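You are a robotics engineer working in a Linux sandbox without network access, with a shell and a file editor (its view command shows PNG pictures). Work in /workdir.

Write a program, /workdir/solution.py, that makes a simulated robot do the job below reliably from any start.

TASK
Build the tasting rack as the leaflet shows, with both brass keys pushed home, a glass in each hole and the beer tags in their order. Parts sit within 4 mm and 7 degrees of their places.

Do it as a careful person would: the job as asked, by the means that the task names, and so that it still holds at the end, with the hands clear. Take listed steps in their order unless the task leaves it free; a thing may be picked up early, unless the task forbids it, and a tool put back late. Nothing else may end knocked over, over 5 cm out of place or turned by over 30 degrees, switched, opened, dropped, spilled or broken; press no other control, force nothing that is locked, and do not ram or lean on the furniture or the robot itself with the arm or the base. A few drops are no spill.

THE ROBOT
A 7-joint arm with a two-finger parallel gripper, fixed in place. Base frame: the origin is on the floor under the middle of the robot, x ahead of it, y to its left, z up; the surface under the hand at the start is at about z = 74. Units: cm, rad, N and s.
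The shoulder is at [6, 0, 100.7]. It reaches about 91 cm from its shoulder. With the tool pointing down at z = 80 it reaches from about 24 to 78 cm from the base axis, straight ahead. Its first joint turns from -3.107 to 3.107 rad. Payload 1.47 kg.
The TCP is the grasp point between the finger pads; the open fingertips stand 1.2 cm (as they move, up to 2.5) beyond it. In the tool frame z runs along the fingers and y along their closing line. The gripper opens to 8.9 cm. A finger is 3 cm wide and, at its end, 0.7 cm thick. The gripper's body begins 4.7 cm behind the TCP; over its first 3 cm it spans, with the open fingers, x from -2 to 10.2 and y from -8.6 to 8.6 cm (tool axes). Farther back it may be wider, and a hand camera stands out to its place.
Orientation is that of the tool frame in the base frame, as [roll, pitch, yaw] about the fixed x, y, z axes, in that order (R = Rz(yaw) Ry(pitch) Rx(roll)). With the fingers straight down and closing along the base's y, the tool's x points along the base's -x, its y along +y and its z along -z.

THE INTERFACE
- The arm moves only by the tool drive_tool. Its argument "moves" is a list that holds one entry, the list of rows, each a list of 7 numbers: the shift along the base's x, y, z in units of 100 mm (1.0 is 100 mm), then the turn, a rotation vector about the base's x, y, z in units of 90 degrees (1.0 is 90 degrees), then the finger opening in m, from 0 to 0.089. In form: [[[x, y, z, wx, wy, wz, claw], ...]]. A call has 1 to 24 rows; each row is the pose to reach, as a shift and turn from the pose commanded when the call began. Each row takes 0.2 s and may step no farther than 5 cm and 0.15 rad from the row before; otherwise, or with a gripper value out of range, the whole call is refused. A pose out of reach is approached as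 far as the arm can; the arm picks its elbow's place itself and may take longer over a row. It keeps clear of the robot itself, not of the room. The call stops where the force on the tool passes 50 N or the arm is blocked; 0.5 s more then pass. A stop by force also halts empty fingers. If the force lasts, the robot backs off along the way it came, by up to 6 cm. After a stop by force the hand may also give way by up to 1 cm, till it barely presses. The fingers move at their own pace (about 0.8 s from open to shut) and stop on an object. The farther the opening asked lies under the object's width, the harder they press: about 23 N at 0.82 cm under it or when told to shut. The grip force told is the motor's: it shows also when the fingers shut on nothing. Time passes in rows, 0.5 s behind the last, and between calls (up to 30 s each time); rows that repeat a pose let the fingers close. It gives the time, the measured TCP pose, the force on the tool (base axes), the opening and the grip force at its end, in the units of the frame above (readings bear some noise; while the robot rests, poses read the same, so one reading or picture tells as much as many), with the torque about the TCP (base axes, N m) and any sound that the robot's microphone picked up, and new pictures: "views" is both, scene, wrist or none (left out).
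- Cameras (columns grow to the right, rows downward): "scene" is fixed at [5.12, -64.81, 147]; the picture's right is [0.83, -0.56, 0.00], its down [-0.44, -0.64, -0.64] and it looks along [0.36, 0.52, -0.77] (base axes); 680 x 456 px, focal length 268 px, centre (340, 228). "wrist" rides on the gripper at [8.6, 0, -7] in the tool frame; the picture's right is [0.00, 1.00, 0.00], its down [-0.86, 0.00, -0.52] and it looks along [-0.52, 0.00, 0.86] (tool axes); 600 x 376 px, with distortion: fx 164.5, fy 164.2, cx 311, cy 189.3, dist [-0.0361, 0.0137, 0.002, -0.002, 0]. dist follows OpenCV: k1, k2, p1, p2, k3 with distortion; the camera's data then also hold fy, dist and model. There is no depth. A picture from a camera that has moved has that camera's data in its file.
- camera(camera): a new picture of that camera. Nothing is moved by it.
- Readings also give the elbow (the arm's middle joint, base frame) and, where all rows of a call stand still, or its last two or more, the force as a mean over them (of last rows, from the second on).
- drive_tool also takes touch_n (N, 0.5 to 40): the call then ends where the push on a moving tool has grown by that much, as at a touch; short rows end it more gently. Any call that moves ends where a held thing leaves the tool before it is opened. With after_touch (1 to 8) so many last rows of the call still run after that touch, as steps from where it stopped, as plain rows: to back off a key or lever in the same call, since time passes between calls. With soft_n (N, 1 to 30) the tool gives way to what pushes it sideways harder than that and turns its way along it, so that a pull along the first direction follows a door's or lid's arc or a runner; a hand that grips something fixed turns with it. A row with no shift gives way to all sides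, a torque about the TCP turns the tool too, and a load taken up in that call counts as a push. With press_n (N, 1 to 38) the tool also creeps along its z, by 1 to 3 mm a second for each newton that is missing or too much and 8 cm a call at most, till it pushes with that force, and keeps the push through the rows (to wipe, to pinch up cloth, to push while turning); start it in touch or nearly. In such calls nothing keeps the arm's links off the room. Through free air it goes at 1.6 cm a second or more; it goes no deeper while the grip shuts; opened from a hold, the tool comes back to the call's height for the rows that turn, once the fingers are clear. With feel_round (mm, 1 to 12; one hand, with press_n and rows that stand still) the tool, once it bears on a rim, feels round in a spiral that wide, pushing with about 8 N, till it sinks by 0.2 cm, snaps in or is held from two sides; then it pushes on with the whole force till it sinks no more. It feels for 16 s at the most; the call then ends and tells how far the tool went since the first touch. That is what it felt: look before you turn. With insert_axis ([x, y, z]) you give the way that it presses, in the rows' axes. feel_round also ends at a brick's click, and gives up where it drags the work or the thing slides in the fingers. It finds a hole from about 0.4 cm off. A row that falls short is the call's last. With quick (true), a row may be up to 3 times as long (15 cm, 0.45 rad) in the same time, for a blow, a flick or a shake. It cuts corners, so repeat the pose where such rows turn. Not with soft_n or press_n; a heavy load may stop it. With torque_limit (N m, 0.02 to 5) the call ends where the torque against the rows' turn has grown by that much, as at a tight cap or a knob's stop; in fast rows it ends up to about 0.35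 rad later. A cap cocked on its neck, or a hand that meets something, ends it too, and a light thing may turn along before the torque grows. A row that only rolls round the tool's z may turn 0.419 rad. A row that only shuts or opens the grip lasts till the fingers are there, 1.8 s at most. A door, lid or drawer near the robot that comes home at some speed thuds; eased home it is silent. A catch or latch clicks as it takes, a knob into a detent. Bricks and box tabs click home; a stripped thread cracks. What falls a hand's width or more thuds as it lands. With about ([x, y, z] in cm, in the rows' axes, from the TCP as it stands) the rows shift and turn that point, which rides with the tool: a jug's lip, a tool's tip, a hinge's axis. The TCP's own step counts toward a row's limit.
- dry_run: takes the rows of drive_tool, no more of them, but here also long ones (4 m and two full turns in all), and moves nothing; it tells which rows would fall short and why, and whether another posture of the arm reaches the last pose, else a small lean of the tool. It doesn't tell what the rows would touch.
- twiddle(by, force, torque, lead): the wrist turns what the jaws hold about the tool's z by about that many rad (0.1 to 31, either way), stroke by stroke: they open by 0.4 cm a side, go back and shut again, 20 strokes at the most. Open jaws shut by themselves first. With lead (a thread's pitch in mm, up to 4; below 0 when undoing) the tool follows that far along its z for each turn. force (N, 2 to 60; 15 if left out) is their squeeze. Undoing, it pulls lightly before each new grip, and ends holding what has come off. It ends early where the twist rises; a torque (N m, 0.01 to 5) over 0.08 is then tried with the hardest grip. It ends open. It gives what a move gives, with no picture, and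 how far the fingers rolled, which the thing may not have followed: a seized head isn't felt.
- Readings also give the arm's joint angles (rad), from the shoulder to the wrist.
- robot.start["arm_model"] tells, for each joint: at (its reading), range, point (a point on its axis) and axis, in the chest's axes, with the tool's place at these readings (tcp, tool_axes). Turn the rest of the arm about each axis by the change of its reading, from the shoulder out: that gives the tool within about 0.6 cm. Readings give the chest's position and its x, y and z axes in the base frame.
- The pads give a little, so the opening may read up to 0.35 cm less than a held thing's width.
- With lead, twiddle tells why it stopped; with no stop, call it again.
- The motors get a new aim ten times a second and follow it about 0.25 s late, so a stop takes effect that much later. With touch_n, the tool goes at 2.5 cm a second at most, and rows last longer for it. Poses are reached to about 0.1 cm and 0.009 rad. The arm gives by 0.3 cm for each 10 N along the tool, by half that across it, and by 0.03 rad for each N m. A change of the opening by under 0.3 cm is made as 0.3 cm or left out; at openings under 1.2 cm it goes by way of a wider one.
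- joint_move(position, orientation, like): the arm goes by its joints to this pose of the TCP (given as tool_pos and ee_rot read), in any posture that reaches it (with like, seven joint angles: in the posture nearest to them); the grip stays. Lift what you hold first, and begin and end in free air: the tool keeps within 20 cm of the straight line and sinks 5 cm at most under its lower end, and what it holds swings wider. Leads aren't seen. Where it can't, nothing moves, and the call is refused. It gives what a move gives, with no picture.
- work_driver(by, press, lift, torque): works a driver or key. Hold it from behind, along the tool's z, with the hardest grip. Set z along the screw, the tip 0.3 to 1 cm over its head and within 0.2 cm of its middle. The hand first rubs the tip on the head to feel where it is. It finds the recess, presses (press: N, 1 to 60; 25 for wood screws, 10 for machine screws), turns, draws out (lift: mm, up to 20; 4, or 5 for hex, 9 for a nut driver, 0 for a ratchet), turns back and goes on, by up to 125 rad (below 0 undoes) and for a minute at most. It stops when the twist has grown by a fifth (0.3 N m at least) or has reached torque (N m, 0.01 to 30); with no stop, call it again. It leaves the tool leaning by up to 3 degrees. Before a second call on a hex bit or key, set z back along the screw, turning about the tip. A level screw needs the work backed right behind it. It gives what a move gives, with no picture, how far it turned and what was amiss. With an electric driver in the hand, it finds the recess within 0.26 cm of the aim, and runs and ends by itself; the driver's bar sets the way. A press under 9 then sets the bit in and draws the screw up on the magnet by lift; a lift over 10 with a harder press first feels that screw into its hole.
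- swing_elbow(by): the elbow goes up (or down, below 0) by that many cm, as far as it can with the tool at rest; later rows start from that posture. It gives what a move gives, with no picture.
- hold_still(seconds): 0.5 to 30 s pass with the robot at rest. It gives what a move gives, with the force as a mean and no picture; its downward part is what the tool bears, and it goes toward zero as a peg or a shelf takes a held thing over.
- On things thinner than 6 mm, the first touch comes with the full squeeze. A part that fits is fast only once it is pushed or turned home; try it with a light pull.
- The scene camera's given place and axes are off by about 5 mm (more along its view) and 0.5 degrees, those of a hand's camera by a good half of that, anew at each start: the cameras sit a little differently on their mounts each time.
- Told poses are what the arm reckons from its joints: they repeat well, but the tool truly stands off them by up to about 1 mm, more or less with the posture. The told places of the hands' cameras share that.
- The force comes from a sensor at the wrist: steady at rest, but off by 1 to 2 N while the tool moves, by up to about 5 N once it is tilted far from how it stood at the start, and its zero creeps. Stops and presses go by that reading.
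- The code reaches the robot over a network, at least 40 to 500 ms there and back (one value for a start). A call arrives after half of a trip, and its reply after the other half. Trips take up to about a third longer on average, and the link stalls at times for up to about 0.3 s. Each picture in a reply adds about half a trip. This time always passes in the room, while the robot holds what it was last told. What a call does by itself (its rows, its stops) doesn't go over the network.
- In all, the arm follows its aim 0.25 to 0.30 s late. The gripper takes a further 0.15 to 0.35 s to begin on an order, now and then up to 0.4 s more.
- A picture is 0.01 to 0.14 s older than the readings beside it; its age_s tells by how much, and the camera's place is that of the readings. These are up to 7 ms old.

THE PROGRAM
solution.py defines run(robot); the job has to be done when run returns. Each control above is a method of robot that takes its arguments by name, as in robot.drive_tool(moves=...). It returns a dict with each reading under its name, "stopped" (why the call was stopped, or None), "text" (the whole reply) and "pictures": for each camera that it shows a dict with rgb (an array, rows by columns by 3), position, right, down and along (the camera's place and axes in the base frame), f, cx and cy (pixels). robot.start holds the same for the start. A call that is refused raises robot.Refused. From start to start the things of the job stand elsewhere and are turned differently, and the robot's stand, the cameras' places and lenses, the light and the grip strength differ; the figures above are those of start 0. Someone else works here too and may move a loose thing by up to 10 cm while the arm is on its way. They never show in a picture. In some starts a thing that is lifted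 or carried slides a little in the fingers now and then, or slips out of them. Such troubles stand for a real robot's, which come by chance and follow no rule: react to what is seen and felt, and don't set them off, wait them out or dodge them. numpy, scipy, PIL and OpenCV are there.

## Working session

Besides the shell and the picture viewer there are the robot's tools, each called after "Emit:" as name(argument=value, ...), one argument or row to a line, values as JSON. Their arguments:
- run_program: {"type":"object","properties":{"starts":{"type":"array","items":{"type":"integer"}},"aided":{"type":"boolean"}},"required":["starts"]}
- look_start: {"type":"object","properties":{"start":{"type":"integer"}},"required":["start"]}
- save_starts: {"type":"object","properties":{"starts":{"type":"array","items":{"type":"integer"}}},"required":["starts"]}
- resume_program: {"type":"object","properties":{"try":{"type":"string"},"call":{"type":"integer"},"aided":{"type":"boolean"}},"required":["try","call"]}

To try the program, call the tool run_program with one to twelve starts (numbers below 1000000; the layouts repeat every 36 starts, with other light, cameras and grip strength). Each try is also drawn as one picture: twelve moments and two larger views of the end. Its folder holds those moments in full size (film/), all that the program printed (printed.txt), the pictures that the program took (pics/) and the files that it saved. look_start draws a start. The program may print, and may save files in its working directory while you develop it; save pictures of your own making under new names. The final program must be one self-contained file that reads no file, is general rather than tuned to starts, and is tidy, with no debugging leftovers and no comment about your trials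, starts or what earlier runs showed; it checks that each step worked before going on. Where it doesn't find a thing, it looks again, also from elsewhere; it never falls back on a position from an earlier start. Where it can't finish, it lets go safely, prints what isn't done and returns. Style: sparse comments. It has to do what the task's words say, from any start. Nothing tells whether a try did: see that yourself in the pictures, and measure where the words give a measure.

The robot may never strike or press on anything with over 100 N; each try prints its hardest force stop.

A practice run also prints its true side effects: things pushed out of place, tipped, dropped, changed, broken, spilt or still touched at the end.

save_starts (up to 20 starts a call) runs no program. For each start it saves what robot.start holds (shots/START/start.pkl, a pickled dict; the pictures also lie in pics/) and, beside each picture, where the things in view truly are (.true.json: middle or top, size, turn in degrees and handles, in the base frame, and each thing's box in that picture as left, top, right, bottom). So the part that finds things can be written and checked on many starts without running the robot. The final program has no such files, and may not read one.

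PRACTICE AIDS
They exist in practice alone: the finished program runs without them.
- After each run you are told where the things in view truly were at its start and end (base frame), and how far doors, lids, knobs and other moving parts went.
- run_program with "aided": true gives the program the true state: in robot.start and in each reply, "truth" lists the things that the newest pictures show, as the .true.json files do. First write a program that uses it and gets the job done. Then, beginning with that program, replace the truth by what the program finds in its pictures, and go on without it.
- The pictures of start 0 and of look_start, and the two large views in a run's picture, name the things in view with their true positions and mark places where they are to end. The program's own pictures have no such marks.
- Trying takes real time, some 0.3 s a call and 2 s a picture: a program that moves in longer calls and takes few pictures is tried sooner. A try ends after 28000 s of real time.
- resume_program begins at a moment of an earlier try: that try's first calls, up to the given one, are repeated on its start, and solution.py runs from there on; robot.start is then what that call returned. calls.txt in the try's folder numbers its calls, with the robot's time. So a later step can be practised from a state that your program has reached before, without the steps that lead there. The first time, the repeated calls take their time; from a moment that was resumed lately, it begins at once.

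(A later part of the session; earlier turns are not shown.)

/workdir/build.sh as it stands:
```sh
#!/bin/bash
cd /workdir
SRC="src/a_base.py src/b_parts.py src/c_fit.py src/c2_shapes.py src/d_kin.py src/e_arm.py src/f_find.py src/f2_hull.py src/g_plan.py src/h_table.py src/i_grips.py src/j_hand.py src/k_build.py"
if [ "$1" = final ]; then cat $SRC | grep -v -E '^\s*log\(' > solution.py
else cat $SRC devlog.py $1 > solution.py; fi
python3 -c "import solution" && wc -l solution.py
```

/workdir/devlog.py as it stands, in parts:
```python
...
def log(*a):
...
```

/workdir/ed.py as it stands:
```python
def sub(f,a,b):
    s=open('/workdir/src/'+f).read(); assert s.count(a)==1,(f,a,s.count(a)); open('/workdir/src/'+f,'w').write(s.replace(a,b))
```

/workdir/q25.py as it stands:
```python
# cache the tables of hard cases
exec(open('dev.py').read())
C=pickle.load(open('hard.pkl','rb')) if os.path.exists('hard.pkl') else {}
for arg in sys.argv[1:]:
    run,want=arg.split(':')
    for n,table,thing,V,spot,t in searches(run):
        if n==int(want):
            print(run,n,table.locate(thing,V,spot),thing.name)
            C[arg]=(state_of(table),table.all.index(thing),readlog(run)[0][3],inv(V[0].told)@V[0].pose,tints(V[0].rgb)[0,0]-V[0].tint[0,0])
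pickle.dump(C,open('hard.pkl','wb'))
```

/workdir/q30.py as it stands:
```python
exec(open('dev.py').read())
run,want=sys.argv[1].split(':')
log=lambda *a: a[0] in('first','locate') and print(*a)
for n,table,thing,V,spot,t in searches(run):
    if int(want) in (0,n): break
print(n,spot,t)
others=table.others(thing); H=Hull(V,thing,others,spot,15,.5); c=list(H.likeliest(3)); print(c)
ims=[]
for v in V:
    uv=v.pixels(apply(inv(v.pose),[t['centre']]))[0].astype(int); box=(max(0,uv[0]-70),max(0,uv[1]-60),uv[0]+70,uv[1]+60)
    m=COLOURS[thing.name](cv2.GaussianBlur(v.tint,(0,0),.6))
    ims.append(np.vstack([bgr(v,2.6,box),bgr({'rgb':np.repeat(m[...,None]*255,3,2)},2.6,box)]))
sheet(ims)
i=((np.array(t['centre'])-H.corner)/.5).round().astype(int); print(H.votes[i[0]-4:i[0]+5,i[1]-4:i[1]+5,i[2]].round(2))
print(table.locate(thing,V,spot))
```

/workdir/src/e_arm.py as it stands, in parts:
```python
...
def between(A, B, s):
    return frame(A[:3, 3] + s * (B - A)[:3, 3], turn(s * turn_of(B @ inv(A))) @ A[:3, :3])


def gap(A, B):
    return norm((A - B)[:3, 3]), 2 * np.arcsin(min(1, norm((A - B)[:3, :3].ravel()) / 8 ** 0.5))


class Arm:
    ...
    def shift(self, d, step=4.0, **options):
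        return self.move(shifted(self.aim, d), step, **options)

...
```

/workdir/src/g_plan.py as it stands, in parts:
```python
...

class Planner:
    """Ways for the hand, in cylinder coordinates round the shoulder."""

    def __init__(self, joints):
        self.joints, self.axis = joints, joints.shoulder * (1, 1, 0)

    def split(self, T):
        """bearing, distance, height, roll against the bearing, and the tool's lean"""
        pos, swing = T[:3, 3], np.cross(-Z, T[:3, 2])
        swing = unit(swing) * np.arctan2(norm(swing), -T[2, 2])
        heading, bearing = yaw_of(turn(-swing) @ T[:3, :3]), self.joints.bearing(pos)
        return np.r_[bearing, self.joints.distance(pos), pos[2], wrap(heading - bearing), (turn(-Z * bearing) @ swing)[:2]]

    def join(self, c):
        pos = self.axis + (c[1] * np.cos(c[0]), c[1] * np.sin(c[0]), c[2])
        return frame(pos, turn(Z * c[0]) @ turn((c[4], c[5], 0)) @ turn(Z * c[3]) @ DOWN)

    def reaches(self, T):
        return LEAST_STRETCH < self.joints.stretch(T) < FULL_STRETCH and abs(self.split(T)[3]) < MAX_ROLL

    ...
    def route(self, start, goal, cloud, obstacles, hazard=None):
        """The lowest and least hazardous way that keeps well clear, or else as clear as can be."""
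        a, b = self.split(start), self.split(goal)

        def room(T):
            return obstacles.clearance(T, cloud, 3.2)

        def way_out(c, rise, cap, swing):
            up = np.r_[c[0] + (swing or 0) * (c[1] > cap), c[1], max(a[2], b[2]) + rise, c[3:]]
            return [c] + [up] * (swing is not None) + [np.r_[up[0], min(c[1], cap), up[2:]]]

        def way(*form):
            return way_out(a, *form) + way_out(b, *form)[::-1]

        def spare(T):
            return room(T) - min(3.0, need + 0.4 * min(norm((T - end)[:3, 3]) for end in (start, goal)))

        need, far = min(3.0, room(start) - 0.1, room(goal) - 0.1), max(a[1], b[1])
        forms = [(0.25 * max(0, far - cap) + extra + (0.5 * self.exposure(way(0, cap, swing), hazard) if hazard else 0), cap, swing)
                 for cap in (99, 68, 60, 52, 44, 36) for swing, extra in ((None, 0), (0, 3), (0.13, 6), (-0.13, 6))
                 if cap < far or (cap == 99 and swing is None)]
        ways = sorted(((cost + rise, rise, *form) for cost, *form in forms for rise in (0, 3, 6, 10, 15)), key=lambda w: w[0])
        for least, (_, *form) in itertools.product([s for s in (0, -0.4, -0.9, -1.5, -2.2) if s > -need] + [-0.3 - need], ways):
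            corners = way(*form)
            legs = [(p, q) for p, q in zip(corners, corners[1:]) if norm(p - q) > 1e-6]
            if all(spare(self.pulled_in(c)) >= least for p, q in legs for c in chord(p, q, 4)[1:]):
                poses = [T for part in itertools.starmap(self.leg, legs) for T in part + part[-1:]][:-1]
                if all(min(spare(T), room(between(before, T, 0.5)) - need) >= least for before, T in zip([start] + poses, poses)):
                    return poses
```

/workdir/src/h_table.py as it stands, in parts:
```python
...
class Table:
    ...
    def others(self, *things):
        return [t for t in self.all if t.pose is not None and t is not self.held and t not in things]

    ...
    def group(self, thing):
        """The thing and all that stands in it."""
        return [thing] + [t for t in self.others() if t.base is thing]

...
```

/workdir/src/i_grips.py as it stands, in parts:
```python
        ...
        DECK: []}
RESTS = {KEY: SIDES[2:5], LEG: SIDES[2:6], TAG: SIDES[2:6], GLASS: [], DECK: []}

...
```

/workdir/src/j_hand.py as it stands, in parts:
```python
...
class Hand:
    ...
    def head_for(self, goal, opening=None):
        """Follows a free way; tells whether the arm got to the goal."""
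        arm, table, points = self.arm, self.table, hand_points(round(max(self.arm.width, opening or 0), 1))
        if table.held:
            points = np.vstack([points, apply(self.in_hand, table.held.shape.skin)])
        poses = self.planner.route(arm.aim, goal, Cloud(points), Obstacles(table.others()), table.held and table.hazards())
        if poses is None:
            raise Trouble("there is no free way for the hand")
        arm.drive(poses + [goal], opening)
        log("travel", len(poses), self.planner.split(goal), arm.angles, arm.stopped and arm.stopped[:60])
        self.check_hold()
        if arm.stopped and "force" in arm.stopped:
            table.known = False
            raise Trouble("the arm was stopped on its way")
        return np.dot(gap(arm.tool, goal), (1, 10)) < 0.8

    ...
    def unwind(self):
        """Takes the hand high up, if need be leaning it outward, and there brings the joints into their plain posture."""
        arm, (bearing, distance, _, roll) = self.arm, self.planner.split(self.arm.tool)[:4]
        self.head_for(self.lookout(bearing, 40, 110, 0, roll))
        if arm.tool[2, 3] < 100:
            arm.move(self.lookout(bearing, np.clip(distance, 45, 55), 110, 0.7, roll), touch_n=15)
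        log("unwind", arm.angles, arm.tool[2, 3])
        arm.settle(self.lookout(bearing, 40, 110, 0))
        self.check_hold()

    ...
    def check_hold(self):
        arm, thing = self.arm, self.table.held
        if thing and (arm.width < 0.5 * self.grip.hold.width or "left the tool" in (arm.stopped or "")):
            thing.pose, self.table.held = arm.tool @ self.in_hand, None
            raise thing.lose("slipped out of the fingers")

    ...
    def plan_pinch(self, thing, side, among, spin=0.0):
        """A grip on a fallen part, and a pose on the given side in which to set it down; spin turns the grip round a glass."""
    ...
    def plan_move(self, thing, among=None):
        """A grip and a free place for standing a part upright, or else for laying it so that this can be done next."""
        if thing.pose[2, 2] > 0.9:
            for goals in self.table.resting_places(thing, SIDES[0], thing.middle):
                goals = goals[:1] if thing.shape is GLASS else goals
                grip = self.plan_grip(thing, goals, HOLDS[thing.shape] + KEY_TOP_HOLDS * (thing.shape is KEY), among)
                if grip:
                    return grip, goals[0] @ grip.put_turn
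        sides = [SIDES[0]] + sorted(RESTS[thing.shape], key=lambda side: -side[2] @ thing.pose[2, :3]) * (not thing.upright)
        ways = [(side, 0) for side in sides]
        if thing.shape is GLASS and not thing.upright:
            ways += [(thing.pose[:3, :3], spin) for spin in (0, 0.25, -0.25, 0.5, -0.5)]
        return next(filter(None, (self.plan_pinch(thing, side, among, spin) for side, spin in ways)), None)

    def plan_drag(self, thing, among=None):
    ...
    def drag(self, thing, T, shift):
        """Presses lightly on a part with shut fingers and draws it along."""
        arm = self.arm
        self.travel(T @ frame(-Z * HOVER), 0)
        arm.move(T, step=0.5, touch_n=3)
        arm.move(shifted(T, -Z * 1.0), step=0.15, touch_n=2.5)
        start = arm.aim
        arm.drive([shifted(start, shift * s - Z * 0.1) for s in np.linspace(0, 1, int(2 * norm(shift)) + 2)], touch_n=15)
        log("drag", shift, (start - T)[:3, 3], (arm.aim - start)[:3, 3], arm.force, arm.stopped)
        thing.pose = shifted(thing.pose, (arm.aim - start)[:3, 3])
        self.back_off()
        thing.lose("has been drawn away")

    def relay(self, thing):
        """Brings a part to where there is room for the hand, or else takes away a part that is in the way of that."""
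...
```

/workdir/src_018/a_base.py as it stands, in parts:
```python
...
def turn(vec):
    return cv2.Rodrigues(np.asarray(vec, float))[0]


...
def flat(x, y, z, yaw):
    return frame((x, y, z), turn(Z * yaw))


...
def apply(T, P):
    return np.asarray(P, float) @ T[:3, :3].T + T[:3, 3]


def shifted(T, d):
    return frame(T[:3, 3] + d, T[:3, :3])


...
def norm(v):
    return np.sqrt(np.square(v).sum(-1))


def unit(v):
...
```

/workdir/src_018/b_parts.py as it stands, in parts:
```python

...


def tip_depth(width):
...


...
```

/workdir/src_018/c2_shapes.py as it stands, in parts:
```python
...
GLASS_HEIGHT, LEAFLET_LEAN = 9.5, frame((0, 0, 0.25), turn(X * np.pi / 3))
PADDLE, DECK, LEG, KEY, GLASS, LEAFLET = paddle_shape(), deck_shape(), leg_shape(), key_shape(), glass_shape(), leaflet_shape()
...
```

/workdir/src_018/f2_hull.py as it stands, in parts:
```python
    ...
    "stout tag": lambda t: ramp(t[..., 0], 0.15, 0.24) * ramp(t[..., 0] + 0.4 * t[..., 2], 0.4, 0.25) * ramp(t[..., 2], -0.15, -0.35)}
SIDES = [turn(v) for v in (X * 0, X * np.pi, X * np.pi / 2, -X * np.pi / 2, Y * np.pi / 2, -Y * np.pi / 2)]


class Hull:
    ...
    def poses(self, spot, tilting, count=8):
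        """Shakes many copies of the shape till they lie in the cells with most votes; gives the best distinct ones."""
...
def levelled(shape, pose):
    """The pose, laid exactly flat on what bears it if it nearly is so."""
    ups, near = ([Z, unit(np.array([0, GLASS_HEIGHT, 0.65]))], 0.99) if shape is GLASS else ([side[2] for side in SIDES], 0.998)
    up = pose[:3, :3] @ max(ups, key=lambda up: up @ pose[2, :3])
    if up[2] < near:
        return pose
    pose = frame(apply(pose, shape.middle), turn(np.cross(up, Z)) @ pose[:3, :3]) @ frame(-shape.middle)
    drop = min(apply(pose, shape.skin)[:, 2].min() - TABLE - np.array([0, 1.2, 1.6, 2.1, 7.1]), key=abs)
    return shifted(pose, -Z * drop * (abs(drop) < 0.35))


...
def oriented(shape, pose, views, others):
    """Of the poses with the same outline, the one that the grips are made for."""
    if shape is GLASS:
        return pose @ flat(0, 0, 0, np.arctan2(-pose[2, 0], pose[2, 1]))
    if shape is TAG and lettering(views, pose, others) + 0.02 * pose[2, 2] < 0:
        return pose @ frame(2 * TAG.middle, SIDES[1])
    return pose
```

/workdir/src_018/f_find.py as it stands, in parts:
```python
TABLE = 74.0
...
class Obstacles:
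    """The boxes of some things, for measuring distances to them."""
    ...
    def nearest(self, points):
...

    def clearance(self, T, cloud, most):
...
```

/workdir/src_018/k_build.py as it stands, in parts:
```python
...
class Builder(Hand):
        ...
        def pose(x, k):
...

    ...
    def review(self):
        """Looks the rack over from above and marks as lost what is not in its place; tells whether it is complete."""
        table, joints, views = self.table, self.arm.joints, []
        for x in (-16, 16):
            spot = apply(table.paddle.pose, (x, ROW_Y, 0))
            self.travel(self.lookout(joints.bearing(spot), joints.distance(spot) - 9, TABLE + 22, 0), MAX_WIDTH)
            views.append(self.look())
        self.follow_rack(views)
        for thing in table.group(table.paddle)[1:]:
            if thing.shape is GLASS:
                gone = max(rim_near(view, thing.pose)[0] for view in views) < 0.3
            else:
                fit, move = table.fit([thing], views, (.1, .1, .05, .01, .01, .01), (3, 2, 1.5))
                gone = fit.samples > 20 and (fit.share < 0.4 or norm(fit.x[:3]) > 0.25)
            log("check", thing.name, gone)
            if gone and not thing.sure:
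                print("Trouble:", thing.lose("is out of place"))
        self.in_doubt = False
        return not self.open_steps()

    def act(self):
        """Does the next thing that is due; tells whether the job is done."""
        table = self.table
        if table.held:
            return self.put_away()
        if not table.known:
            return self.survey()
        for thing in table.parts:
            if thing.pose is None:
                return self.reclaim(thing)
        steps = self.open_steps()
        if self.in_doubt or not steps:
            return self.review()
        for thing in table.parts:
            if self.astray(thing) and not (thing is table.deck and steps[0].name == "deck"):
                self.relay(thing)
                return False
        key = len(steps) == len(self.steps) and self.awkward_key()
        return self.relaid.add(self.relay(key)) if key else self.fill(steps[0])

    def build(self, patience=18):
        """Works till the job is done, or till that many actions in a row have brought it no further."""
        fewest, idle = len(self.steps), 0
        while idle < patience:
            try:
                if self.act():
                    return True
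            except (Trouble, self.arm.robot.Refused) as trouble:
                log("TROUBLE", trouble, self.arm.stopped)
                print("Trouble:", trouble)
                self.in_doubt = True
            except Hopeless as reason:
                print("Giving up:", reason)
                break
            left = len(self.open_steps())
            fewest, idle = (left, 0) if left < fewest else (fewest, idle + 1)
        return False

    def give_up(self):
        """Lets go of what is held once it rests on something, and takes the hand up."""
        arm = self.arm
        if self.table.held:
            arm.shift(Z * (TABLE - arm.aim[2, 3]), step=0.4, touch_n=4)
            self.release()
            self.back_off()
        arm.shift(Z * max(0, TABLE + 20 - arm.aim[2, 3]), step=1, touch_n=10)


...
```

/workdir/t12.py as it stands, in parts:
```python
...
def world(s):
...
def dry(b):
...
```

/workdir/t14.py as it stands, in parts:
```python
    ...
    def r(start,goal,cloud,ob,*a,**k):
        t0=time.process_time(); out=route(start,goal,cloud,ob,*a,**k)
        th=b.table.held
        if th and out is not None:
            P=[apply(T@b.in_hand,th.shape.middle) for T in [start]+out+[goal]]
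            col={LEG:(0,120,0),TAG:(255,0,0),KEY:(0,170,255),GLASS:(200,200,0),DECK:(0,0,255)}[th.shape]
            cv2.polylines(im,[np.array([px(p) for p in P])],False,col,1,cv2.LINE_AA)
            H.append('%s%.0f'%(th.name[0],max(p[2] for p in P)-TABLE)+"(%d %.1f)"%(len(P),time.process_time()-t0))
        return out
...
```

```bash
cd /workdir; for s in 54 55 56 57 58 61 62; do grep -E "drag|locate" runs/019_start$s/notes.txt | grep -A2 "forced" | grep -v "^--" | cut -c1-125 | awk -v s=$s '{printf "%s%s", ($2=="forced"?"\n" s " ":" | "), $0}' | sed -E 's/ +/ /g; s/[0-9]+ (forced drag|drag|locate)//g; s/([0-9]\.[0-9])[0-9]+/\1/g'; done | cut -c1-200
```

```text
54  key [60.3 15.3 74.5] -1.0 |  [-16.8 -2.5 0. ] [ 0. 0. -0.2] [-16.8 -2.5 -0.1 ] [ 0.6 0.4 -0.2] None |  key 0.5 [54.5 22.4 84.4 ] [ 0.6 0.7 -0.0]
54  pale ale tag [26.4 51.6 74.3 ] -1.0 |  [ -4.7 -12.0 0. ] [ 0. 0. -0.3] [ -4.7 -12.0 -0.1 ] [0.1 1.4 3. ] None |  pale ale tag 1.1 [22.5 42.1 74.4] [0. 1. 0.]
55  leg [ 6.8 47.8 75.7] -0.9 |  [-5.6 10.5 0. ] [ 0. 0. -0.3] [-5.6 10.5 -0.1 ] [ 0.3 -0.2 0.1] None |  leg 1.0 [ 6.0 49.1 75.4] [-0.9 -0.0 -0.2 ]
55  pale ale tag [54.4 19.5 74.3 ] -1.0 |  [-16.9 0.4 0. ] [ 0. 0. -0.2] [-16.9 0.4 -0.1 ] [ 1.3 -0.3 3.2] None |  pale ale tag 1.1 [40.9 20.1 74.4] [-0. -1. 0.]
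56  leg [40.2 9.2 75.8 ] -0.9 |  [-1.9 0.3 0. ] [ 0. 0. -0.4] [-1.9 0.3 -0.1 ] [0.1 0.1 0. ] None |  leg 1.0 [38.2 9.2 75.5] [-0.9 -0.3 -0.1]
56  key [ 33.5 -31.2 74.7 ] -1.0 |  [-5.4 4.4 0. ] [ 0. 0. -0.2] [-5.4 4.4 -0.1 ] [ 0.2 -0.1 3. ] None |  key 1.1 [ 28.6 -27.1 74.6 ] [-0. 1. -0.]
56  amber tag [37.4 14.7 75.9 ] -1.0 |  [-4.4 23.5 0. ] [ 0. 0. -0.2] [-1.7 9.1 -0.1 ] [0.2 1. 1.9] stopped in row 22: the force on t |  amber tag 1.2 [35.0 22.9 75.2] [-0.0 -0.9 -0.4]
57  leg [32.3 42.0 77.9] -0.9 |  [ 1.7 18.9 0. ] [ 0. 0. -0.0] [ 1.7 18.9 -0.1 ] [-0.6 -0.4 0.4] None |  leg 0.3 [32.1 43.8 79.4] [-0.4 -0.2 0.8]
57  key [ 33.1 -25.1 75.7 ] -1.0 |  [-9.8 -6.8 0. ] [ 0. 0. -0.4] [-9.8 -6.8 -0.1 ] [ 0. -0.2 -0.1] None |  key 1.1 [ 30.6 -26.4 74.6] [-0. -1. -0.]
57  wheat tag [37.9 25.3 74.3 ] -1.0 |  [-6.3 -2.9 0. ] [ 0. 0. -0.4] [-6.3 -2.9 -0.1 ] [0.7 0.3 3.2] None |  wheat tag 1.3 [31.8 22.5 74.3] [ 0. -1. -0.]
57  amber tag [31.4 30.3 74.3 ] -1.0 |  [-0.7 -7.9 0. ] [ 0. 0. -0.3] [-0.7 -7.9 -0.1 ] [-0.1 0.7 3.2] None |  amber tag 1.3 [31.0 23.7 74.3] [-0. 1. 0.]
57  stout tag [29.7 20.2 74.3 ] -1.0 |  [1.7 2.4 0. ] [ 0. 0. -0.4] [ 1.7 2.4 -0.1 ] [ 0.4 -0.6 3. ] None |  stout tag 1.2 [31.1 22.1 74.3] [-0. -1. -0.]
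58  leg [48.5 20.5 77.9] -1.0 |  [ 9.6 20.8 0. ] [ 0. 0. -0.2] [ 9.6 20.8 -0.1 ] [0. 0.2 0.6] None |  leg 0.3 [50.2 24.0 78.6 ] [ 0.5 -0.7 0.4]
58  key [ 31.3 -23.2 75.7 ] None |  key 1.1 [ 28.0 -14.8 74.9] [-0. 0. 1.] |  key 1.1 [ 28.0 -14.7 74.9] [-0. -0. 1.]
58  pilsner tag [46.9 21.4 76.5] -1.0 |  [ -7.9 -17.2 0. ] [ 0. 0. -0.2] [ -7.9 -17.2 -0.1 ] [0. 0.4 0.1] None |  pilsner tag 0.3 [54.0 4.1 76.1] [ 0.8 0.5 -0.0 ]
58  wheat tag [33.9 10.3 74.3 ] -1.0 |  [ 4.9 -4.9 0. ] [ 0. 0. -0.3] [ 4.9 -4.9 -0.1 ] [-0.8 1.2 3.5] None |  wheat tag 1.3 [38.2 6.2 74.3] [-0. -1. 0.]
58  pale ale tag [51.1 19.3 76.5] -1.0 |  [-12.6 -12.7 0. ] [ 0. 0. -0.2] [-12.6 -12.7 -0.1 ] [-0.7 0.3 -0.1] None |  pale ale tag 0.9 [50.8 19.2 77.1] [-0.2 0.0 0.9]
58  stout tag [40.2 21.7 75.9 ] -1.0 |  [ -1.3 -15.9 0. ] [ 0. 0. -0.3] [ -1.3 -15.9 -0.1 ] [-0.4 0.3 -0.4] None |  stout tag 1.0 [39.7 18.1 75.2] [ 0.3 0.9 -0.0]
61  leg [15.8 46.9 74.6 ] -1.0 |  [-8.8 1.8 0. ] [ 0. 0. -0.2] [-8.8 1.8 -0.1 ] [ 1.2 -0.4 3.3] None |  leg 0.9 [ 8.0 48.7 74.5 ] [ 1. -0. 0.]
61  pilsner tag [30.3 63.4 77.3] -1.0 |  [ -8.9 -22.2 0. ] [ 0. 0. -0.2] [ -8.9 -22.2 -0.1 ] [0.9 0.1 0.3] None |  pilsner tag 0.3 [35.6 45.4 76.2] [-0. -0. -1.]
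61  stout tag [33.2 55.2 74.3] -1.0 |  [-10.5 -16.9 0. ] [ 0. 0. -0.4] [-10.5 -16.9 -0.1 ] [0. 0.2 1.9] None |  stout tag 1.1 [24.5 41.7 74.3] [ 0. -1. -0.]
62  leg [67.5 29.8 74.6 ] -1.0 |  [-6.8 5.8 0. ] [ 0. 0. -0.2] [-6.8 5.8 -0.1 ] [ 0.6 -0.9 3.1] None |  leg 1.1 [61.0 35.3 74.6] [-1. 0. 0.]
```

```bash
cd /workdir; grep -E "DROP glass|locate|TROUBLE" runs/019_start58/notes.txt | grep -A4 "DROP glass" | cut -c1-150
```

```text
759 DROP glass 7 25 [ 50.658 -26.154  89.77 ]
759 TROUBLE the glass was dropped None
772 locate glass 0.409 [ 59.02  -28.697  80.023] [ 0.026 -0.128 -0.991]
783 locate glass 0.434 [ 57.965 -28.786  80.58 ] [-0.067  0.026 -0.997]
794 locate glass 0.491 [ 58.262 -27.146  81.671] [-0.477 -0.351 -0.806]
```

```bash
cd /workdir; grep -E "DROP glass|locate|TROUBLE|check|pick" runs/019_start58/notes.txt | grep -A26 "DROP glass" | cut -c1-130 | grep -v "False"; OMP_NUM_THREADS=1 python3 q30.py 019_start58:772 | head -3
```

```text
759 DROP glass 7 25 [ 50.658 -26.154  89.77 ]
759 TROUBLE the glass was dropped None
772 locate glass 0.409 [ 59.02  -28.697  80.023] [ 0.026 -0.128 -0.991]
783 locate glass 0.434 [ 57.965 -28.786  80.58 ] [-0.067  0.026 -0.997]
794 locate glass 0.491 [ 58.262 -27.146  81.671] [-0.477 -0.351 -0.806]
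806 locate glass 0.469 [ 55.167 -26.296  78.184] [-0.189  0.977  0.103]
817 locate glass 0.724 [ 58.489 -27.164  81.082] [-0.159  0.531 -0.832]
828 locate glass 0.657 [ 58.271 -27.096  81.454] [ 0.591  0.01  -0.806]
833 check pilsner tag True
845 locate pilsner tag 0.596 [ 59.274 -30.379  77.039] [-0.021 -0.117  0.993]
857 locate pilsner tag 0.488 [ 59.256 -30.38   77.057] [-0.035 -0.118  0.992]
868 locate pilsner tag 0.245 [ 59.313 -30.393  76.973] [-0.025 -0.073  0.997]
879 locate pilsner tag 0.503 [61.761 -1.312 74.269] [ 0.011 -1.    -0.005]
891 locate pilsner tag 0.65 [61.077 -0.658 75.763] [-0.  1.  0.]
902 locate pilsner tag 0.265 [ 48.555 -37.592  88.182] [ 0. -1. -0.]
913 locate pilsner tag 0.633 [ 59.429 -30.346  77.077] [-0.054 -0.043  0.998]
925 locate pilsner tag 0.649 [ 59.284 -30.329  77.054] [-0.056 -0.112  0.992]
772 [ 50.659 -26.155  94.52 ] {'name': 'flight glass', 'centre': [58.2, -27.0, 81.6], 'size': [5.2, 5.2, 9.5], 'yaw': -57.0, 'tilt': 143, 'foot_top_z': [75.6, 87.6]}
[array([ 57.659, -28.655,  83.75 ]), array([ 57.659, -26.655,  76.75 ]), array([ 61.159, -22.655,  81.75 ])]
[[ 0.   -0.02 -0.05 -0.25 -0.33 -0.39 -0.5  -0.52 -0.52]
```

View /workdir/v/a.png

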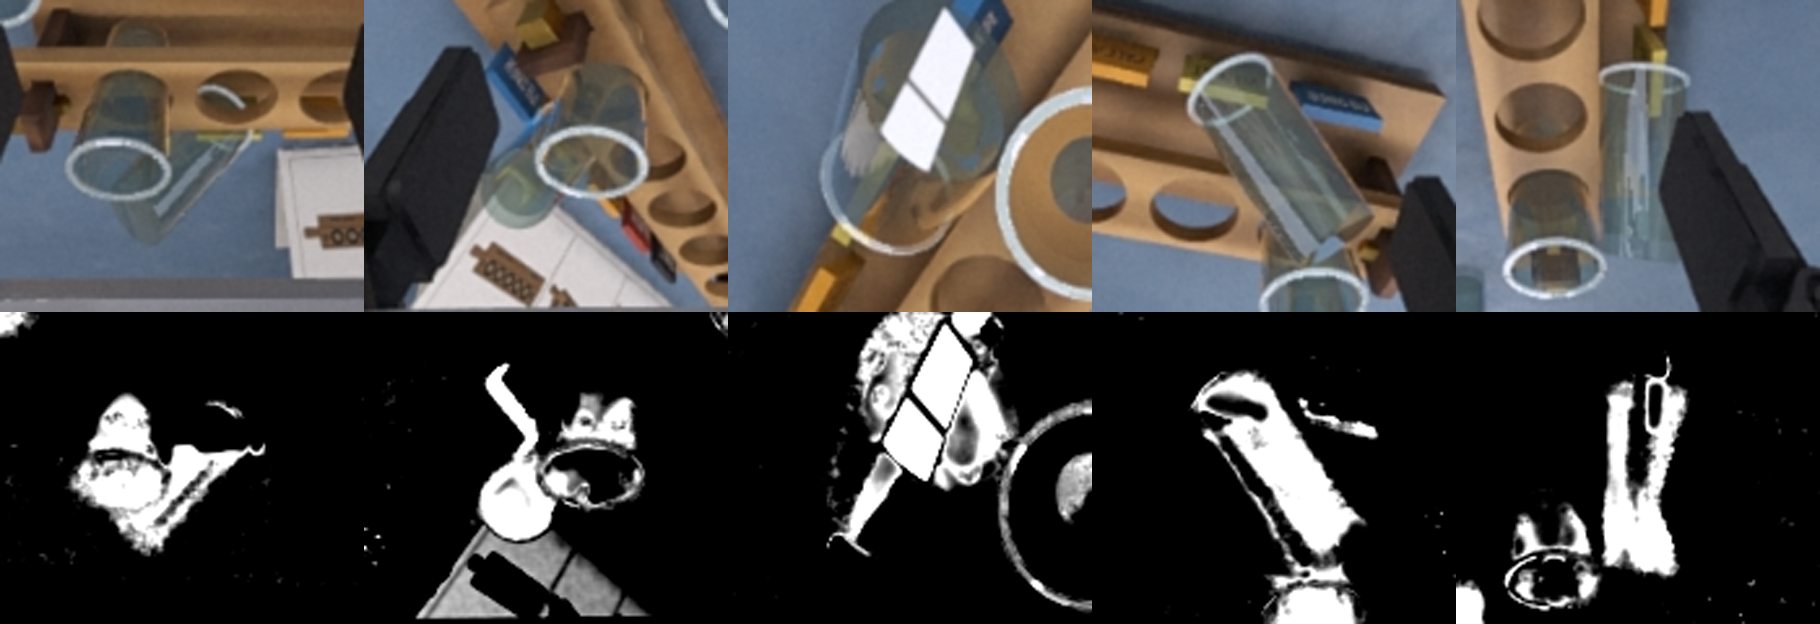

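```bash
cd /workdir; python3 - <<'EOF'
from ed import sub
sub('g_plan.py','''itertools.product([s for s in (0, -0.4, -0.9, -1.5, -2.2) if s > -need] + [-0.3 - need], ways)''','''itertools.product(np.linspace(0, min(-0.3, -0.3 - need), 6), ways)''')
sub('j_hand.py','''        if poses is None:
            raise Trouble''','''        if poses is None:
            arm.shift(Z * 3, step=0.5, touch_n=5)
            self.check_hold()
            raise Trouble''')
sub('j_hand.py','''touch_n=15)
        log("drag"''','''touch_n=10)
        log("drag"''')
sub('j_hand.py','''shifted(thing.pose, (arm.aim - start)[:3, 3])''','''shifted(thing.pose, 0.6 * (arm.aim - start)[:3, 3])''')
sub('k_build.py','''        for thing in table.group(table.paddle)[1:]:
            if thing.shape is GLASS:
''','''        strays = list(filter(self.astray, table.parts))
        for thing in table.group(table.paddle)[1:]:
            if strays and Obstacles(strays).nearest(apply(thing.pose, thing.shape.skin)).min() < 1.5:
                self.touched = True
                continue
            if thing.shape is GLASS:
''')
EOF
sed -n '/def route/,$p' src/g_plan.py
```

```text
    def route(self, start, goal, cloud, obstacles, hazard=None):
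        """The lowest and least hazardous way that keeps well clear, or else as clear as can be."""
        a, b = self.split(start), self.split(goal)

        def room(T):
            return obstacles.clearance(T, cloud, 3.2)

        def way_out(c, rise, cap, swing):
            up = np.r_[c[0] + (swing or 0) * (c[1] > cap), c[1], max(a[2], b[2]) + rise, c[3:]]
            return [c] + [up] * (swing is not None) + [np.r_[up[0], min(c[1], cap), up[2:]]]

        def way(*form):
            return way_out(a, *form) + way_out(b, *form)[::-1]

        def spare(T):
            return room(T) - min(3.0, need + 0.4 * min(norm((T - end)[:3, 3]) for end in (start, goal)))

        need, far = min(3.0, room(start) - 0.1, room(goal) - 0.1), max(a[1], b[1])
        forms = [(0.25 * max(0, far - cap) + extra + (0.5 * self.exposure(way(0, cap, swing), hazard) if hazard else 0), cap, swing)
                 for cap in (99, 68, 60, 52, 44, 36) for swing, extra in ((None, 0), (0, 3), (0.13, 6), (-0.13, 6))
                 if cap < far or (cap == 99 and swing is None)]
        ways = sorted(((cost + rise, rise, *form) for cost, *form in forms for rise in (0, 3, 6, 10, 15)), key=lambda w: w[0])
        for least, (_, *form) in itertools.product(np.linspace(0, min(-0.3, -0.3 - need), 6), ways):
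            corners = way(*form)
            legs = [(p, q) for p, q in zip(corners, corners[1:]) if norm(p - q) > 1e-6]
            if all(spare(self.pulled_in(c)) >= least for p, q in legs for c in chord(p, q, 4)[1:]):
                poses = [T for part in itertools.starmap(self.leg, legs) for T in part + part[-1:]][:-1]
                if all(min(spare(T), room(between(before, T, 0.5)) - need) >= least for before, T in zip([start] + poses, poses)):
                    return poses
```

```bash
cd /workdir; python3 - <<'EOF'
from ed import sub
sub('k_build.py','''        strays = list(filter(self.astray, table.parts))
        for thing in table.group(table.paddle)[1:]:
            if strays and Obstacles(strays).nearest(apply(thing.pose, thing.shape.skin)).min() < 1.5:
                self.touched = True
                continue
''','''        strays = list(filter(self.astray, table.parts))
        for thing in table.group(table.paddle)[1:]:
            if strays and Obstacles(strays).nearest(apply(thing.pose, thing.shape.skin)).min() < 1.5:
                continue
''')
sub('k_build.py','''        """Looks the rack over from above and marks as lost what is not in its place; tells whether it is complete."""''','''        """Looks the rack over and marks as lost what is out of place with no stray part on it; tells whether it is complete."""''')
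sub('k_build.py','''                self.relay(thing)
                return False
''','''                self.in_doubt = Obstacles(table.group(table.paddle)).nearest(apply(thing.pose, thing.shape.skin)).min() < 3
                self.relay(thing)
                return False
''')
sub('g_plan.py','''                if all(min(spare(T), room(between(before, T, 0.5)) - need) >= least for before, T in zip([start] + poses, poses)):
                    return poses
''','''                if all(min(spare(T), room(between(before, T, 0.5)) - need) >= least for before, T in zip([start] + poses, poses)):
                    return sagging([start] + poses + [goal], clear) if hazard else poses
''')
sub('g_plan.py','''        need, far = min(3.0''','''        def clear(T):
            return min(room(T), (cloud.points @ T[2, :3]).min() + T[2, 3] - TABLE) > 3 and self.reaches(T)

        need, far = min(3.0''')
sub('g_plan.py','''class Planner:
''','''def sagging(poses, clear):
    """The poses between the first and the last, lowered as far as the things beneath allow."""
    drops = [next(d for d in itertools.count() if not clear(shifted(T, -Z * (d + 1)))) for T in poses[1:-1]]
    along = np.cumsum([0] + [gap(P, Q)[0] for P, Q in zip(poses, poses[1:])])
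    drops = (np.r_[0, ndimage.minimum_filter1d(drops + [99], 3)[:-1], 0] + np.abs(along - along[:, None])).min(1)
    low = [shifted(T, -Z * drop) for T, drop in zip(poses, drops)]
    return [T for P, Q in zip(low, low[1:]) for T in [between(P, Q, 0.5)] * int(gap(P, Q)[0] > 4.6) + [Q]][:-1]


class Planner:
''')
EOF
cat >> t14.py <<'EOF'
for h in HH: print(h)
EOF
sed -i 's/^ims=\[\]/ims=[]; HH=[]/; s/^            H.append/            HH.append(th.name[:4]+" "+" ".join("%.0f"%(apply(T@b.in_hand,th.shape.skin)[:,2].min()-TABLE) for T in [start]+out+[goal])+" max %.1f"%max(gap(A,B)[0] for A,B in zip([start]+out,out+[goal]))); H.append/' t14.py; OMP_NUM_THREADS=1 python3 t14.py 0 9
```

```text
0 [] l13(15 0.1) l18(32 0.3) d15(14 0.1) k18(21 0.2) k10(31 0.2) p15(17 0.1) w12(18 0.1) p15(21 0.2) a12(25 0.2) s12(27 0.2) g16(29 0.1) g18(37 0.6) g18(36 0.5) g16(24 0.2) g22(26 0.5)
9 ['moved key'] l13(14 0.1) l13(32 0.2) d15(17 0.1) k10(19 0.2) k12(39 0.3) k10(16 0.1) p15(17 0.1) w8(16 0.1) p16(21 0.1) a10(19 0.1) s9(26 0.1) g16(23 0.2) g16(38 0.4) g17(29 0.4) g21(29 0.8) g22(26 1.0)
leg 3 5 9 9 9 9 9 8 6 7 9 9 7 4 4 max 4.3
leg 3 5 9 9 9 9 9 9 9 11 13 14 14 14 13 10 7 6 6 6 6 6 6 6 6 7 9 9 9 7 4 4 max 4.5
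deck 2 3 7 7 7 8 9 11 13 13 14 14 11 11 max 4.4
key 2 3 7 7 8 8 9 10 11 11 11 13 14 14 15 17 17 15 12 9 9 max 4.5
key 2 4 8 8 7 7 6 6 5 5 5 5 5 5 6 6 6 6 6 7 7 7 7 7 7 7 9 9 9 9 9 max 3.3
pils 2 5 9 9 9 8 11 13 13 13 13 12 12 10 7 4 4 max 4.3
whea 2 5 9 9 7 6 6 7 9 9 9 9 9 10 10 7 4 4 max 4.0
pale 2 5 9 9 9 10 11 12 13 13 13 13 11 11 11 12 12 10 7 4 4 max 4.5
ambe 2 5 9 9 7 6 6 5 4 4 4 4 4 4 6 8 9 9 10 10 10 10 7 4 4 max 4.3
stou 2 5 9 9 7 6 6 5 4 4 4 4 4 4 4 5 7 8 9 9 9 9 10 10 7 4 4 max 4.1
glas 2 3 6 6 8 8 8 10 12 12 12 12 10 8 6 4 6 8 10 11 11 11 11 11 12 12 12 9 9 max 4.2
glas 2 3 6 6 10 13 13 13 13 13 13 12 10 8 8 6 6 7 9 9 9 9 9 9 9 10 10 11 11 11 11 12 14 14 12 9 9 max 4.2
glas 2 3 6 6 7 7 5 7 9 11 13 13 13 13 13 13 13 11 9 7 5 6 8 9 9 9 10 11 11 11 11 14 14 12 9 9 max 4.4
glas 2 3 6 7 7 5 4 4 5 5 5 5 6 8 9 10 11 11 11 12 12 10 9 9 max 3.9
glas 2 3 8 8 8 8 8 6 4 4 4 6 7 9 11 13 13 14 15 17 17 17 16 12 9 9 max 4.3
leg 3 5 9 9 9 9 9 8 6 9 9 7 4 4 max 4.5
leg 3 5 9 9 8 8 8 6 5 5 5 5 5 5 5 5 5 5 5 5 4 4 6 6 6 6 7 9 9 7 4 4 max 4.4
deck 2 3 7 7 7 5 8 8 8 10 12 13 13 14 14 11 11 max 4.4
key 2 3 7 7 4 4 4 5 5 5 7 7 8 9 9 9 9 9 9 max 4.4
key 2 5 8 8 9 9 9 9 10 11 11 11 11 11 11 11 11 11 11 10 9 8 7 6 5 4 4 4 4 4 4 5 6 7 7 7 6 3 3 max 3.6
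key 2 3 7 7 5 5 7 7 7 7 6 9 9 9 9 9 max 4.2
pils 2 5 9 9 9 9 11 13 13 13 13 10 10 10 7 4 4 max 4.0
whea 2 4 5 5 5 4 4 4 4 4 5 5 6 5 4 4 max 3.8
pale 2 5 9 9 9 10 11 13 14 14 14 13 11 11 11 12 12 10 7 4 4 max 4.2
ambe 2 4 6 7 6 6 4 4 4 4 4 4 4 6 6 8 6 4 4 max 4.5
stou 2 6 6 6 6 6 6 4 4 4 4 4 4 4 4 4 4 4 4 5 7 7 7 7 4 4 max 4.1
glas 2 3 6 8 12 12 12 10 8 10 11 11 11 11 11 11 11 11 12 12 12 9 9 max 4.3
glas 2 3 6 7 7 5 4 4 4 4 4 4 4 4 4 4 4 4 4 4 4 4 4 4 4 4 4 4 7 7 9 11 11 12 12 10 9 9 max 4.3
glas 2 3 6 6 10 13 13 13 13 13 13 13 13 13 13 11 9 9 9 10 11 11 11 13 13 13 11 9 9 max 4.3
glas 2 5 8 12 15 16 17 17 15 15 14 13 13 11 9 7 5 7 9 11 11 13 15 15 15 14 12 9 9 max 4.4
glas 2 3 8 8 8 8 8 7 5 4 4 5 7 9 11 13 14 15 15 17 17 17 16 12 9 9 max 4.3
```

```bash
cd /workdir; python3 - <<'EOF'
from ed import sub
s=open('src/g_plan.py').read()
i=s.index('def sagging'); j=s.index('class Planner'); s=s[:i]+s[j:]
i=s.index('        def clear(T):'); j=s.index('        need, far = '); s=s[:i]+s[j:]
open('src/g_plan.py','w').write(s)
sub('g_plan.py','return sagging([start] + poses + [goal], clear) if hazard else poses','return poses')
sub('g_plan.py','''            return room(T) - min(3.0, need + 0.4 * min(norm((T - end)[:3, 3]) for end in (start, goal)))''','''            return room(T) - np.interp(min(norm((T - end)[:3, 3]) for end in (start, goal)), (2, 6 + max(0, 2 - need)), (need, 3))''')
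EOF
OMP_NUM_THREADS=1 python3 t14.py 0 9 16 34 2 32| grep "(" ;  OMP_NUM_THREADS=1 python3 q25.py 019_start58:828; OMP_NUM_THREADS=1 python3 q26.py 58:
```

```text
0 [] l14(14 0.1) l18(31 0.2) d15(13 0.0) k16(18 0.1) k10(27 0.1) p9(15 0.1) w12(17 0.1) p16(20 0.1) a12(19 0.1) s12(21 0.1) g16(25 0.1) g19(28 1.0) g19(28 0.1) g16(17 0.1) g23(20 0.2)
9 ['moved key'] l14(14 0.1) l14(30 0.1) d15(16 0.1) k16(16 0.2) k14(35 0.1) k13(14 0.1) p16(16 0.1) w6(15 0.0) p16(20 0.1) a12(19 0.1) s12(21 0.1) g16(21 0.1) g23(29 0.2) g19(26 0.5) g28(26 0.6) g28(22 0.4)
16 ['moved key'] l14(13 0.1) l14(29 0.1) d15(30 0.1) k13(39 0.1) k14(43 0.2) k13(26 0.2) p12(13 0.1) w9(16 0.1) p9(19 0.1) a9(21 0.1) s12(20 0.1) g19(28 0.1) g19(35 0.6) g19(31 0.2) g16(24 0.1) g16(16 0.0)
34 ['pale l0.15 m-0.3 b0.85'] l14(14 0.1) l14(28 0.1) d15(12 0.1) k16(31 0.1) k16(31 0.1) p16(15 0.1) w6(14 0.1) p16(19 0.1) a12(18 0.1) s9(23 0.1) g19(27 0.1) g16(28 0.2) g19(32 0.7) g19(24 0.2) g28(21 0.4)
2 ['moved key', 'key l0.60 m0.3 b0.37', 'moved key'] l14(31 0.1) l14(31 0.1) d15(33 0.1) k14(17 0.1) k13(19 0.0) k14(19 0.1) k13(20 0.1) p9(29 0.1) w16(33 0.2) p9(29 0.1) a16(33 0.1) s12(31 0.1) g19(16 0.1) g23(25 0.8) g28(29 0.4) g16(18 0.1) g16(17 0.1)
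32 ['moved key'] l14(16 0.1) l14(26 0.1) d15(14 0.1) k13(37 0.1) k4(9 0.0) k13(26 0.1) p9(13 0.1) w6(13 0.0) p12(19 0.1) a12(20 0.1) s12(22 0.1) g16(19 0.1) g19(23 0.2) g19(35 0.5) g19(23 0.1) g16(20 0.1)
019_start58 828 True glass
019_start58:828 glass [' w4.8 m2.3 lean 54/54 ->144', ' w4.8 m3.5 lean 4/4 ->144', ' w4.8 m3.5 lean 4/4 ->144', ' w4.8 m3.5 lean 4/4 ->144', ' w4.8 m3.5 lean 4/4 ->144', ' w4.8 m3.5 lean 4/4 ->144', ' w4.8 m3.5 lean 4/4 ->144', 'LOOP'] 5s
```

```bash
cd /workdir; python3 - <<'EOF'
from ed import sub
sub('i_grips.py','TAG: SIDES[2:6], GLASS: [], DECK: []}','TAG: SIDES[2:6], GLASS: [GLASS_LYING], DECK: []}')
sub('f2_hull.py','''-Y * np.pi / 2)]
''','''-Y * np.pi / 2)]
GLASS_LYING = turn(X * np.arctan2(GLASS_HEIGHT, 0.65))
''')
sub('f2_hull.py','([Z, unit(np.array([0, GLASS_HEIGHT, 0.65]))], 0.99)','([Z, GLASS_LYING[2]], 0.99)')
sub('f2_hull.py','''        return pose @ flat(0, 0, 0, np.arctan2(-pose[2, 0], pose[2, 1]))''','''        up = (Z - 0.05 * unit(pose[:3, 3] * (1, 1, 0))) @ pose[:3, :3]
        return pose @ flat(0, 0, 0, np.arctan2(-up[0], up[1]))''')
sub('j_hand.py','''        ways = [(side, 0) for side in sides]
        if thing.shape is GLASS and not thing.upright:
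            ways += [(thing.pose[:3, :3], spin) for spin in (0, 0.25, -0.25, 0.5, -0.5)]
        return next(filter(None, (self.plan_pinch(thing, side, among, spin) for side, spin in ways)), None)
''','''        spins = (0, 0.25, -0.25, 0.5, -0.5) if thing.shape is GLASS else (0,)
        return next(filter(None, (self.plan_pinch(thing, side, among, spin) for spin in spins for side in sides)), None)
''')
EOF
OMP_NUM_THREADS=1 python3 q26.py 58:; cat > q28.py <<'EOF'
exec(open('t12.py').read().split("if __name__")[0])
b=world(9); route=b.planner.route; K=[]
def r(start,goal,cloud,ob,hz=None):
    if b.table.held and b.table.held.shape is GLASS:
        print(b.planner.split(start),b.planner.split(goal))
        g=b.planner.split(goal)
        for rise in (0,3,6):
          print(rise,[min((round(Obstacles([t]).clearance(b.planner.join(g+(0,-d,rise*min(1,d/10),0,0,0)),cloud,3.2),1).item(),t.name[:3]) for t in b.table.others()) for d in (0,1,2,3,4,5,6,8,10)])
    return route(start,goal,cloud,ob,hz)
b.planner.route=r; dry(b)
EOF
OMP_NUM_THREADS=1 python3 q28.py | tail -8
```

```text
019_start58:828 glass [' w4.8 m2.5 lean 14/44 ->86', ' w4.8 m3.2 lean 41/45 ->0'] 2s
[ 0.177 68.676 85.731  0.05   0.     0.   ] [ 0.946 59.283 92.331  0.922  0.     0.   ]Traceback (most recent call last):
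  File "/workdir/q28.py", line 10, in <module>
    b.planner.route=r; dry(b)
                       ~~~^^^
  File "<string>", line 46, in dry
  File "<string>", line 296, in act
  File "<string>", line 247, in fill
  File "<string>", line 41, in ins
  File "<string>", line 39, in put
  File "<string>", line 32, in go
  File "/workdir/q28.py", line 8, in r
    print(rise,[min((round(Obstacles([t]).clearance(b.planner.join(g+(0,-d,rise*min(1,d/10),0,0,0)),cloud,3.2),1).item(),t.name[:3]) for t in b.table.others()) for d in (0,1,2,3,4,5,6,8,10)])
                ~~~^^^^^^^^^^^^^^^^^^^^^^^^^^^^^^^^^^^^^^^^^^^^^^^^^^^^^^^^^^^^^^^^^^^^^^^^^^^^^^^^^^^^^^^^^^^^^^^^^^^^^^^^^^^^^^^^^^^^^^^^^^^^^^^^^^^^^^^^^^^^
  File "/workdir/q28.py", line 8, in <genexpr>
    print(rise,[min((round(Obstacles([t]).clearance(b.planner.join(g+(0,-d,rise*min(1,d/10),0,0,0)),cloud,3.2),1).item(),t.name[:3]) for t in b.table.others()) for d in (0,1,2,3,4,5,6,8,10)])
                     ^^^^^^^^^^^^^^^^^^^^^^^^^^^^^^^^^^^^^^^^^^^^^^^^^^^^^^^^^^^^^^^^^^^^^^^^^^^^^^^^^^^^^^^^^^^^^^^^^
AttributeError: 'float' object has no attribute 'item'
```

```bash
cd /workdir; sed -i 's/round(Obstacles(\[t\]).clearance(b.planner.join(g+(0,-d,rise\*min(1,d\/10),0,0,0)),cloud,3.2),1).item()/round(float(Obstacles([t]).clearance(b.planner.join(g+(0,-d,rise*min(1,d\/10),0,0,0)),cloud,3.2)),1)/' q28.py; OMP_NUM_THREADS=1 python3 q28.py | tail -8
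```

```text
[ 0.132 53.263 85.731 -0.115  0.     0.   ] [ 0.633 59.868 92.331 -1.121  0.     0.   ]
0 [(1.5, 'dec'), (1.4, 'gla'), (1.4, 'gla'), (1.5, 'dec'), (1.5, 'dec'), (1.5, 'dec'), (1.8, 'dec'), (3.2, 'amb'), (3.2, 'amb')]
3 [(1.5, 'dec'), (1.4, 'gla'), (1.5, 'gla'), (1.7, 'gla'), (2.1, 'gla'), (2.6, 'gla'), (3.1, 'gla'), (3.2, 'amb'), (3.2, 'amb')]
6 [(1.5, 'dec'), (1.4, 'gla'), (1.5, 'gla'), (1.7, 'gla'), (2.2, 'gla'), (2.7, 'gla'), (3.2, 'amb'), (3.2, 'amb'), (3.2, 'amb')]
[-0.053 51.171 85.731  0.053  0.     0.   ] [ 0.533 61.329 92.331 -1.022  0.     0.   ]
0 [(1.5, 'dec'), (1.3, 'gla'), (1.2, 'gla'), (1.3, 'gla'), (1.5, 'dec'), (1.5, 'dec'), (1.7, 'dec'), (3.1, 'dec'), (3.2, 'amb')]
3 [(1.5, 'dec'), (1.3, 'gla'), (1.3, 'gla'), (1.4, 'gla'), (1.7, 'gla'), (2.1, 'gla'), (2.7, 'gla'), (3.2, 'amb'), (3.2, 'amb')]
6 [(1.5, 'dec'), (1.3, 'gla'), (1.3, 'gla'), (1.4, 'gla'), (1.8, 'gla'), (2.2, 'gla'), (2.8, 'gla'), (3.2, 'amb'), (3.2, 'amb')]
```

```bash
cd /workdir; sed -i 's/patience=18/patience=24/' src/k_build.py; ./build.sh; cat verdict.py | head -40
```

```text
1986 solution.py
exec(open('/workdir/dev.py').read())
def final_truth(run):
    L=readlog(run); out={}
    for n,name,kw,o,dt in L[-4:]:
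        for t in o.get('truth',[]):
            lst=out.setdefault(t['name'],[])
            lst[:]=[u for u in lst if norm(np.array(u['centre'])-t['centre'])>1]+[t]
    return out,L
def verdict(run):
    T,L=final_truth(run)
    if 'flight paddle' not in T: return 'no truth'
    P=inv(tpose(T['flight paddle'][0],76.1,-3.3)); py=T['flight paddle'][0]['yaw']
    want=[('rack leg',(x,2,3.25),180) for x in(-17.4,17.4)]+[('glass deck',(0,2,4.4),180)]+[('brass key',(x,2,5.95),180) for x in(-17.65,17.65)]
    want+=[(b+' tag',(x,-4.4,1.0),180) for b,x in zip(TAG_TINTS,PLACES_X)]+[('flight glass',(x,2,4.75),1) for x in PLACES_X]
    bad=[];worst=0
    for nm,p,per in want:
        c=[(norm(apply(P,t['centre'])-p),t) for t in T.get(nm,[])]
        if not c: bad.append(nm+' unseen'); continue
        d,t=min(c,key=lambda c:c[0]); worst=max(worst,d)
        if d>.38 or t['tilt']>5 or abs(wrap(t['yaw']-py,per))>5: bad.append('%s %.2f t%d'%(nm,d,t['tilt']))
    return 'worst %.2f %s t=%.0f'%(worst,bad or 'OK',[o['time_s'] for _,_,_,o,_ in L if 'time_s' in o][-1])
if __name__=='__main__':
  for r in sys.argv[1:]:
    for d in sorted(glob.glob(f'runs/{r}*')): print(d[5:],verdict(d[5:]),flush=True)
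```

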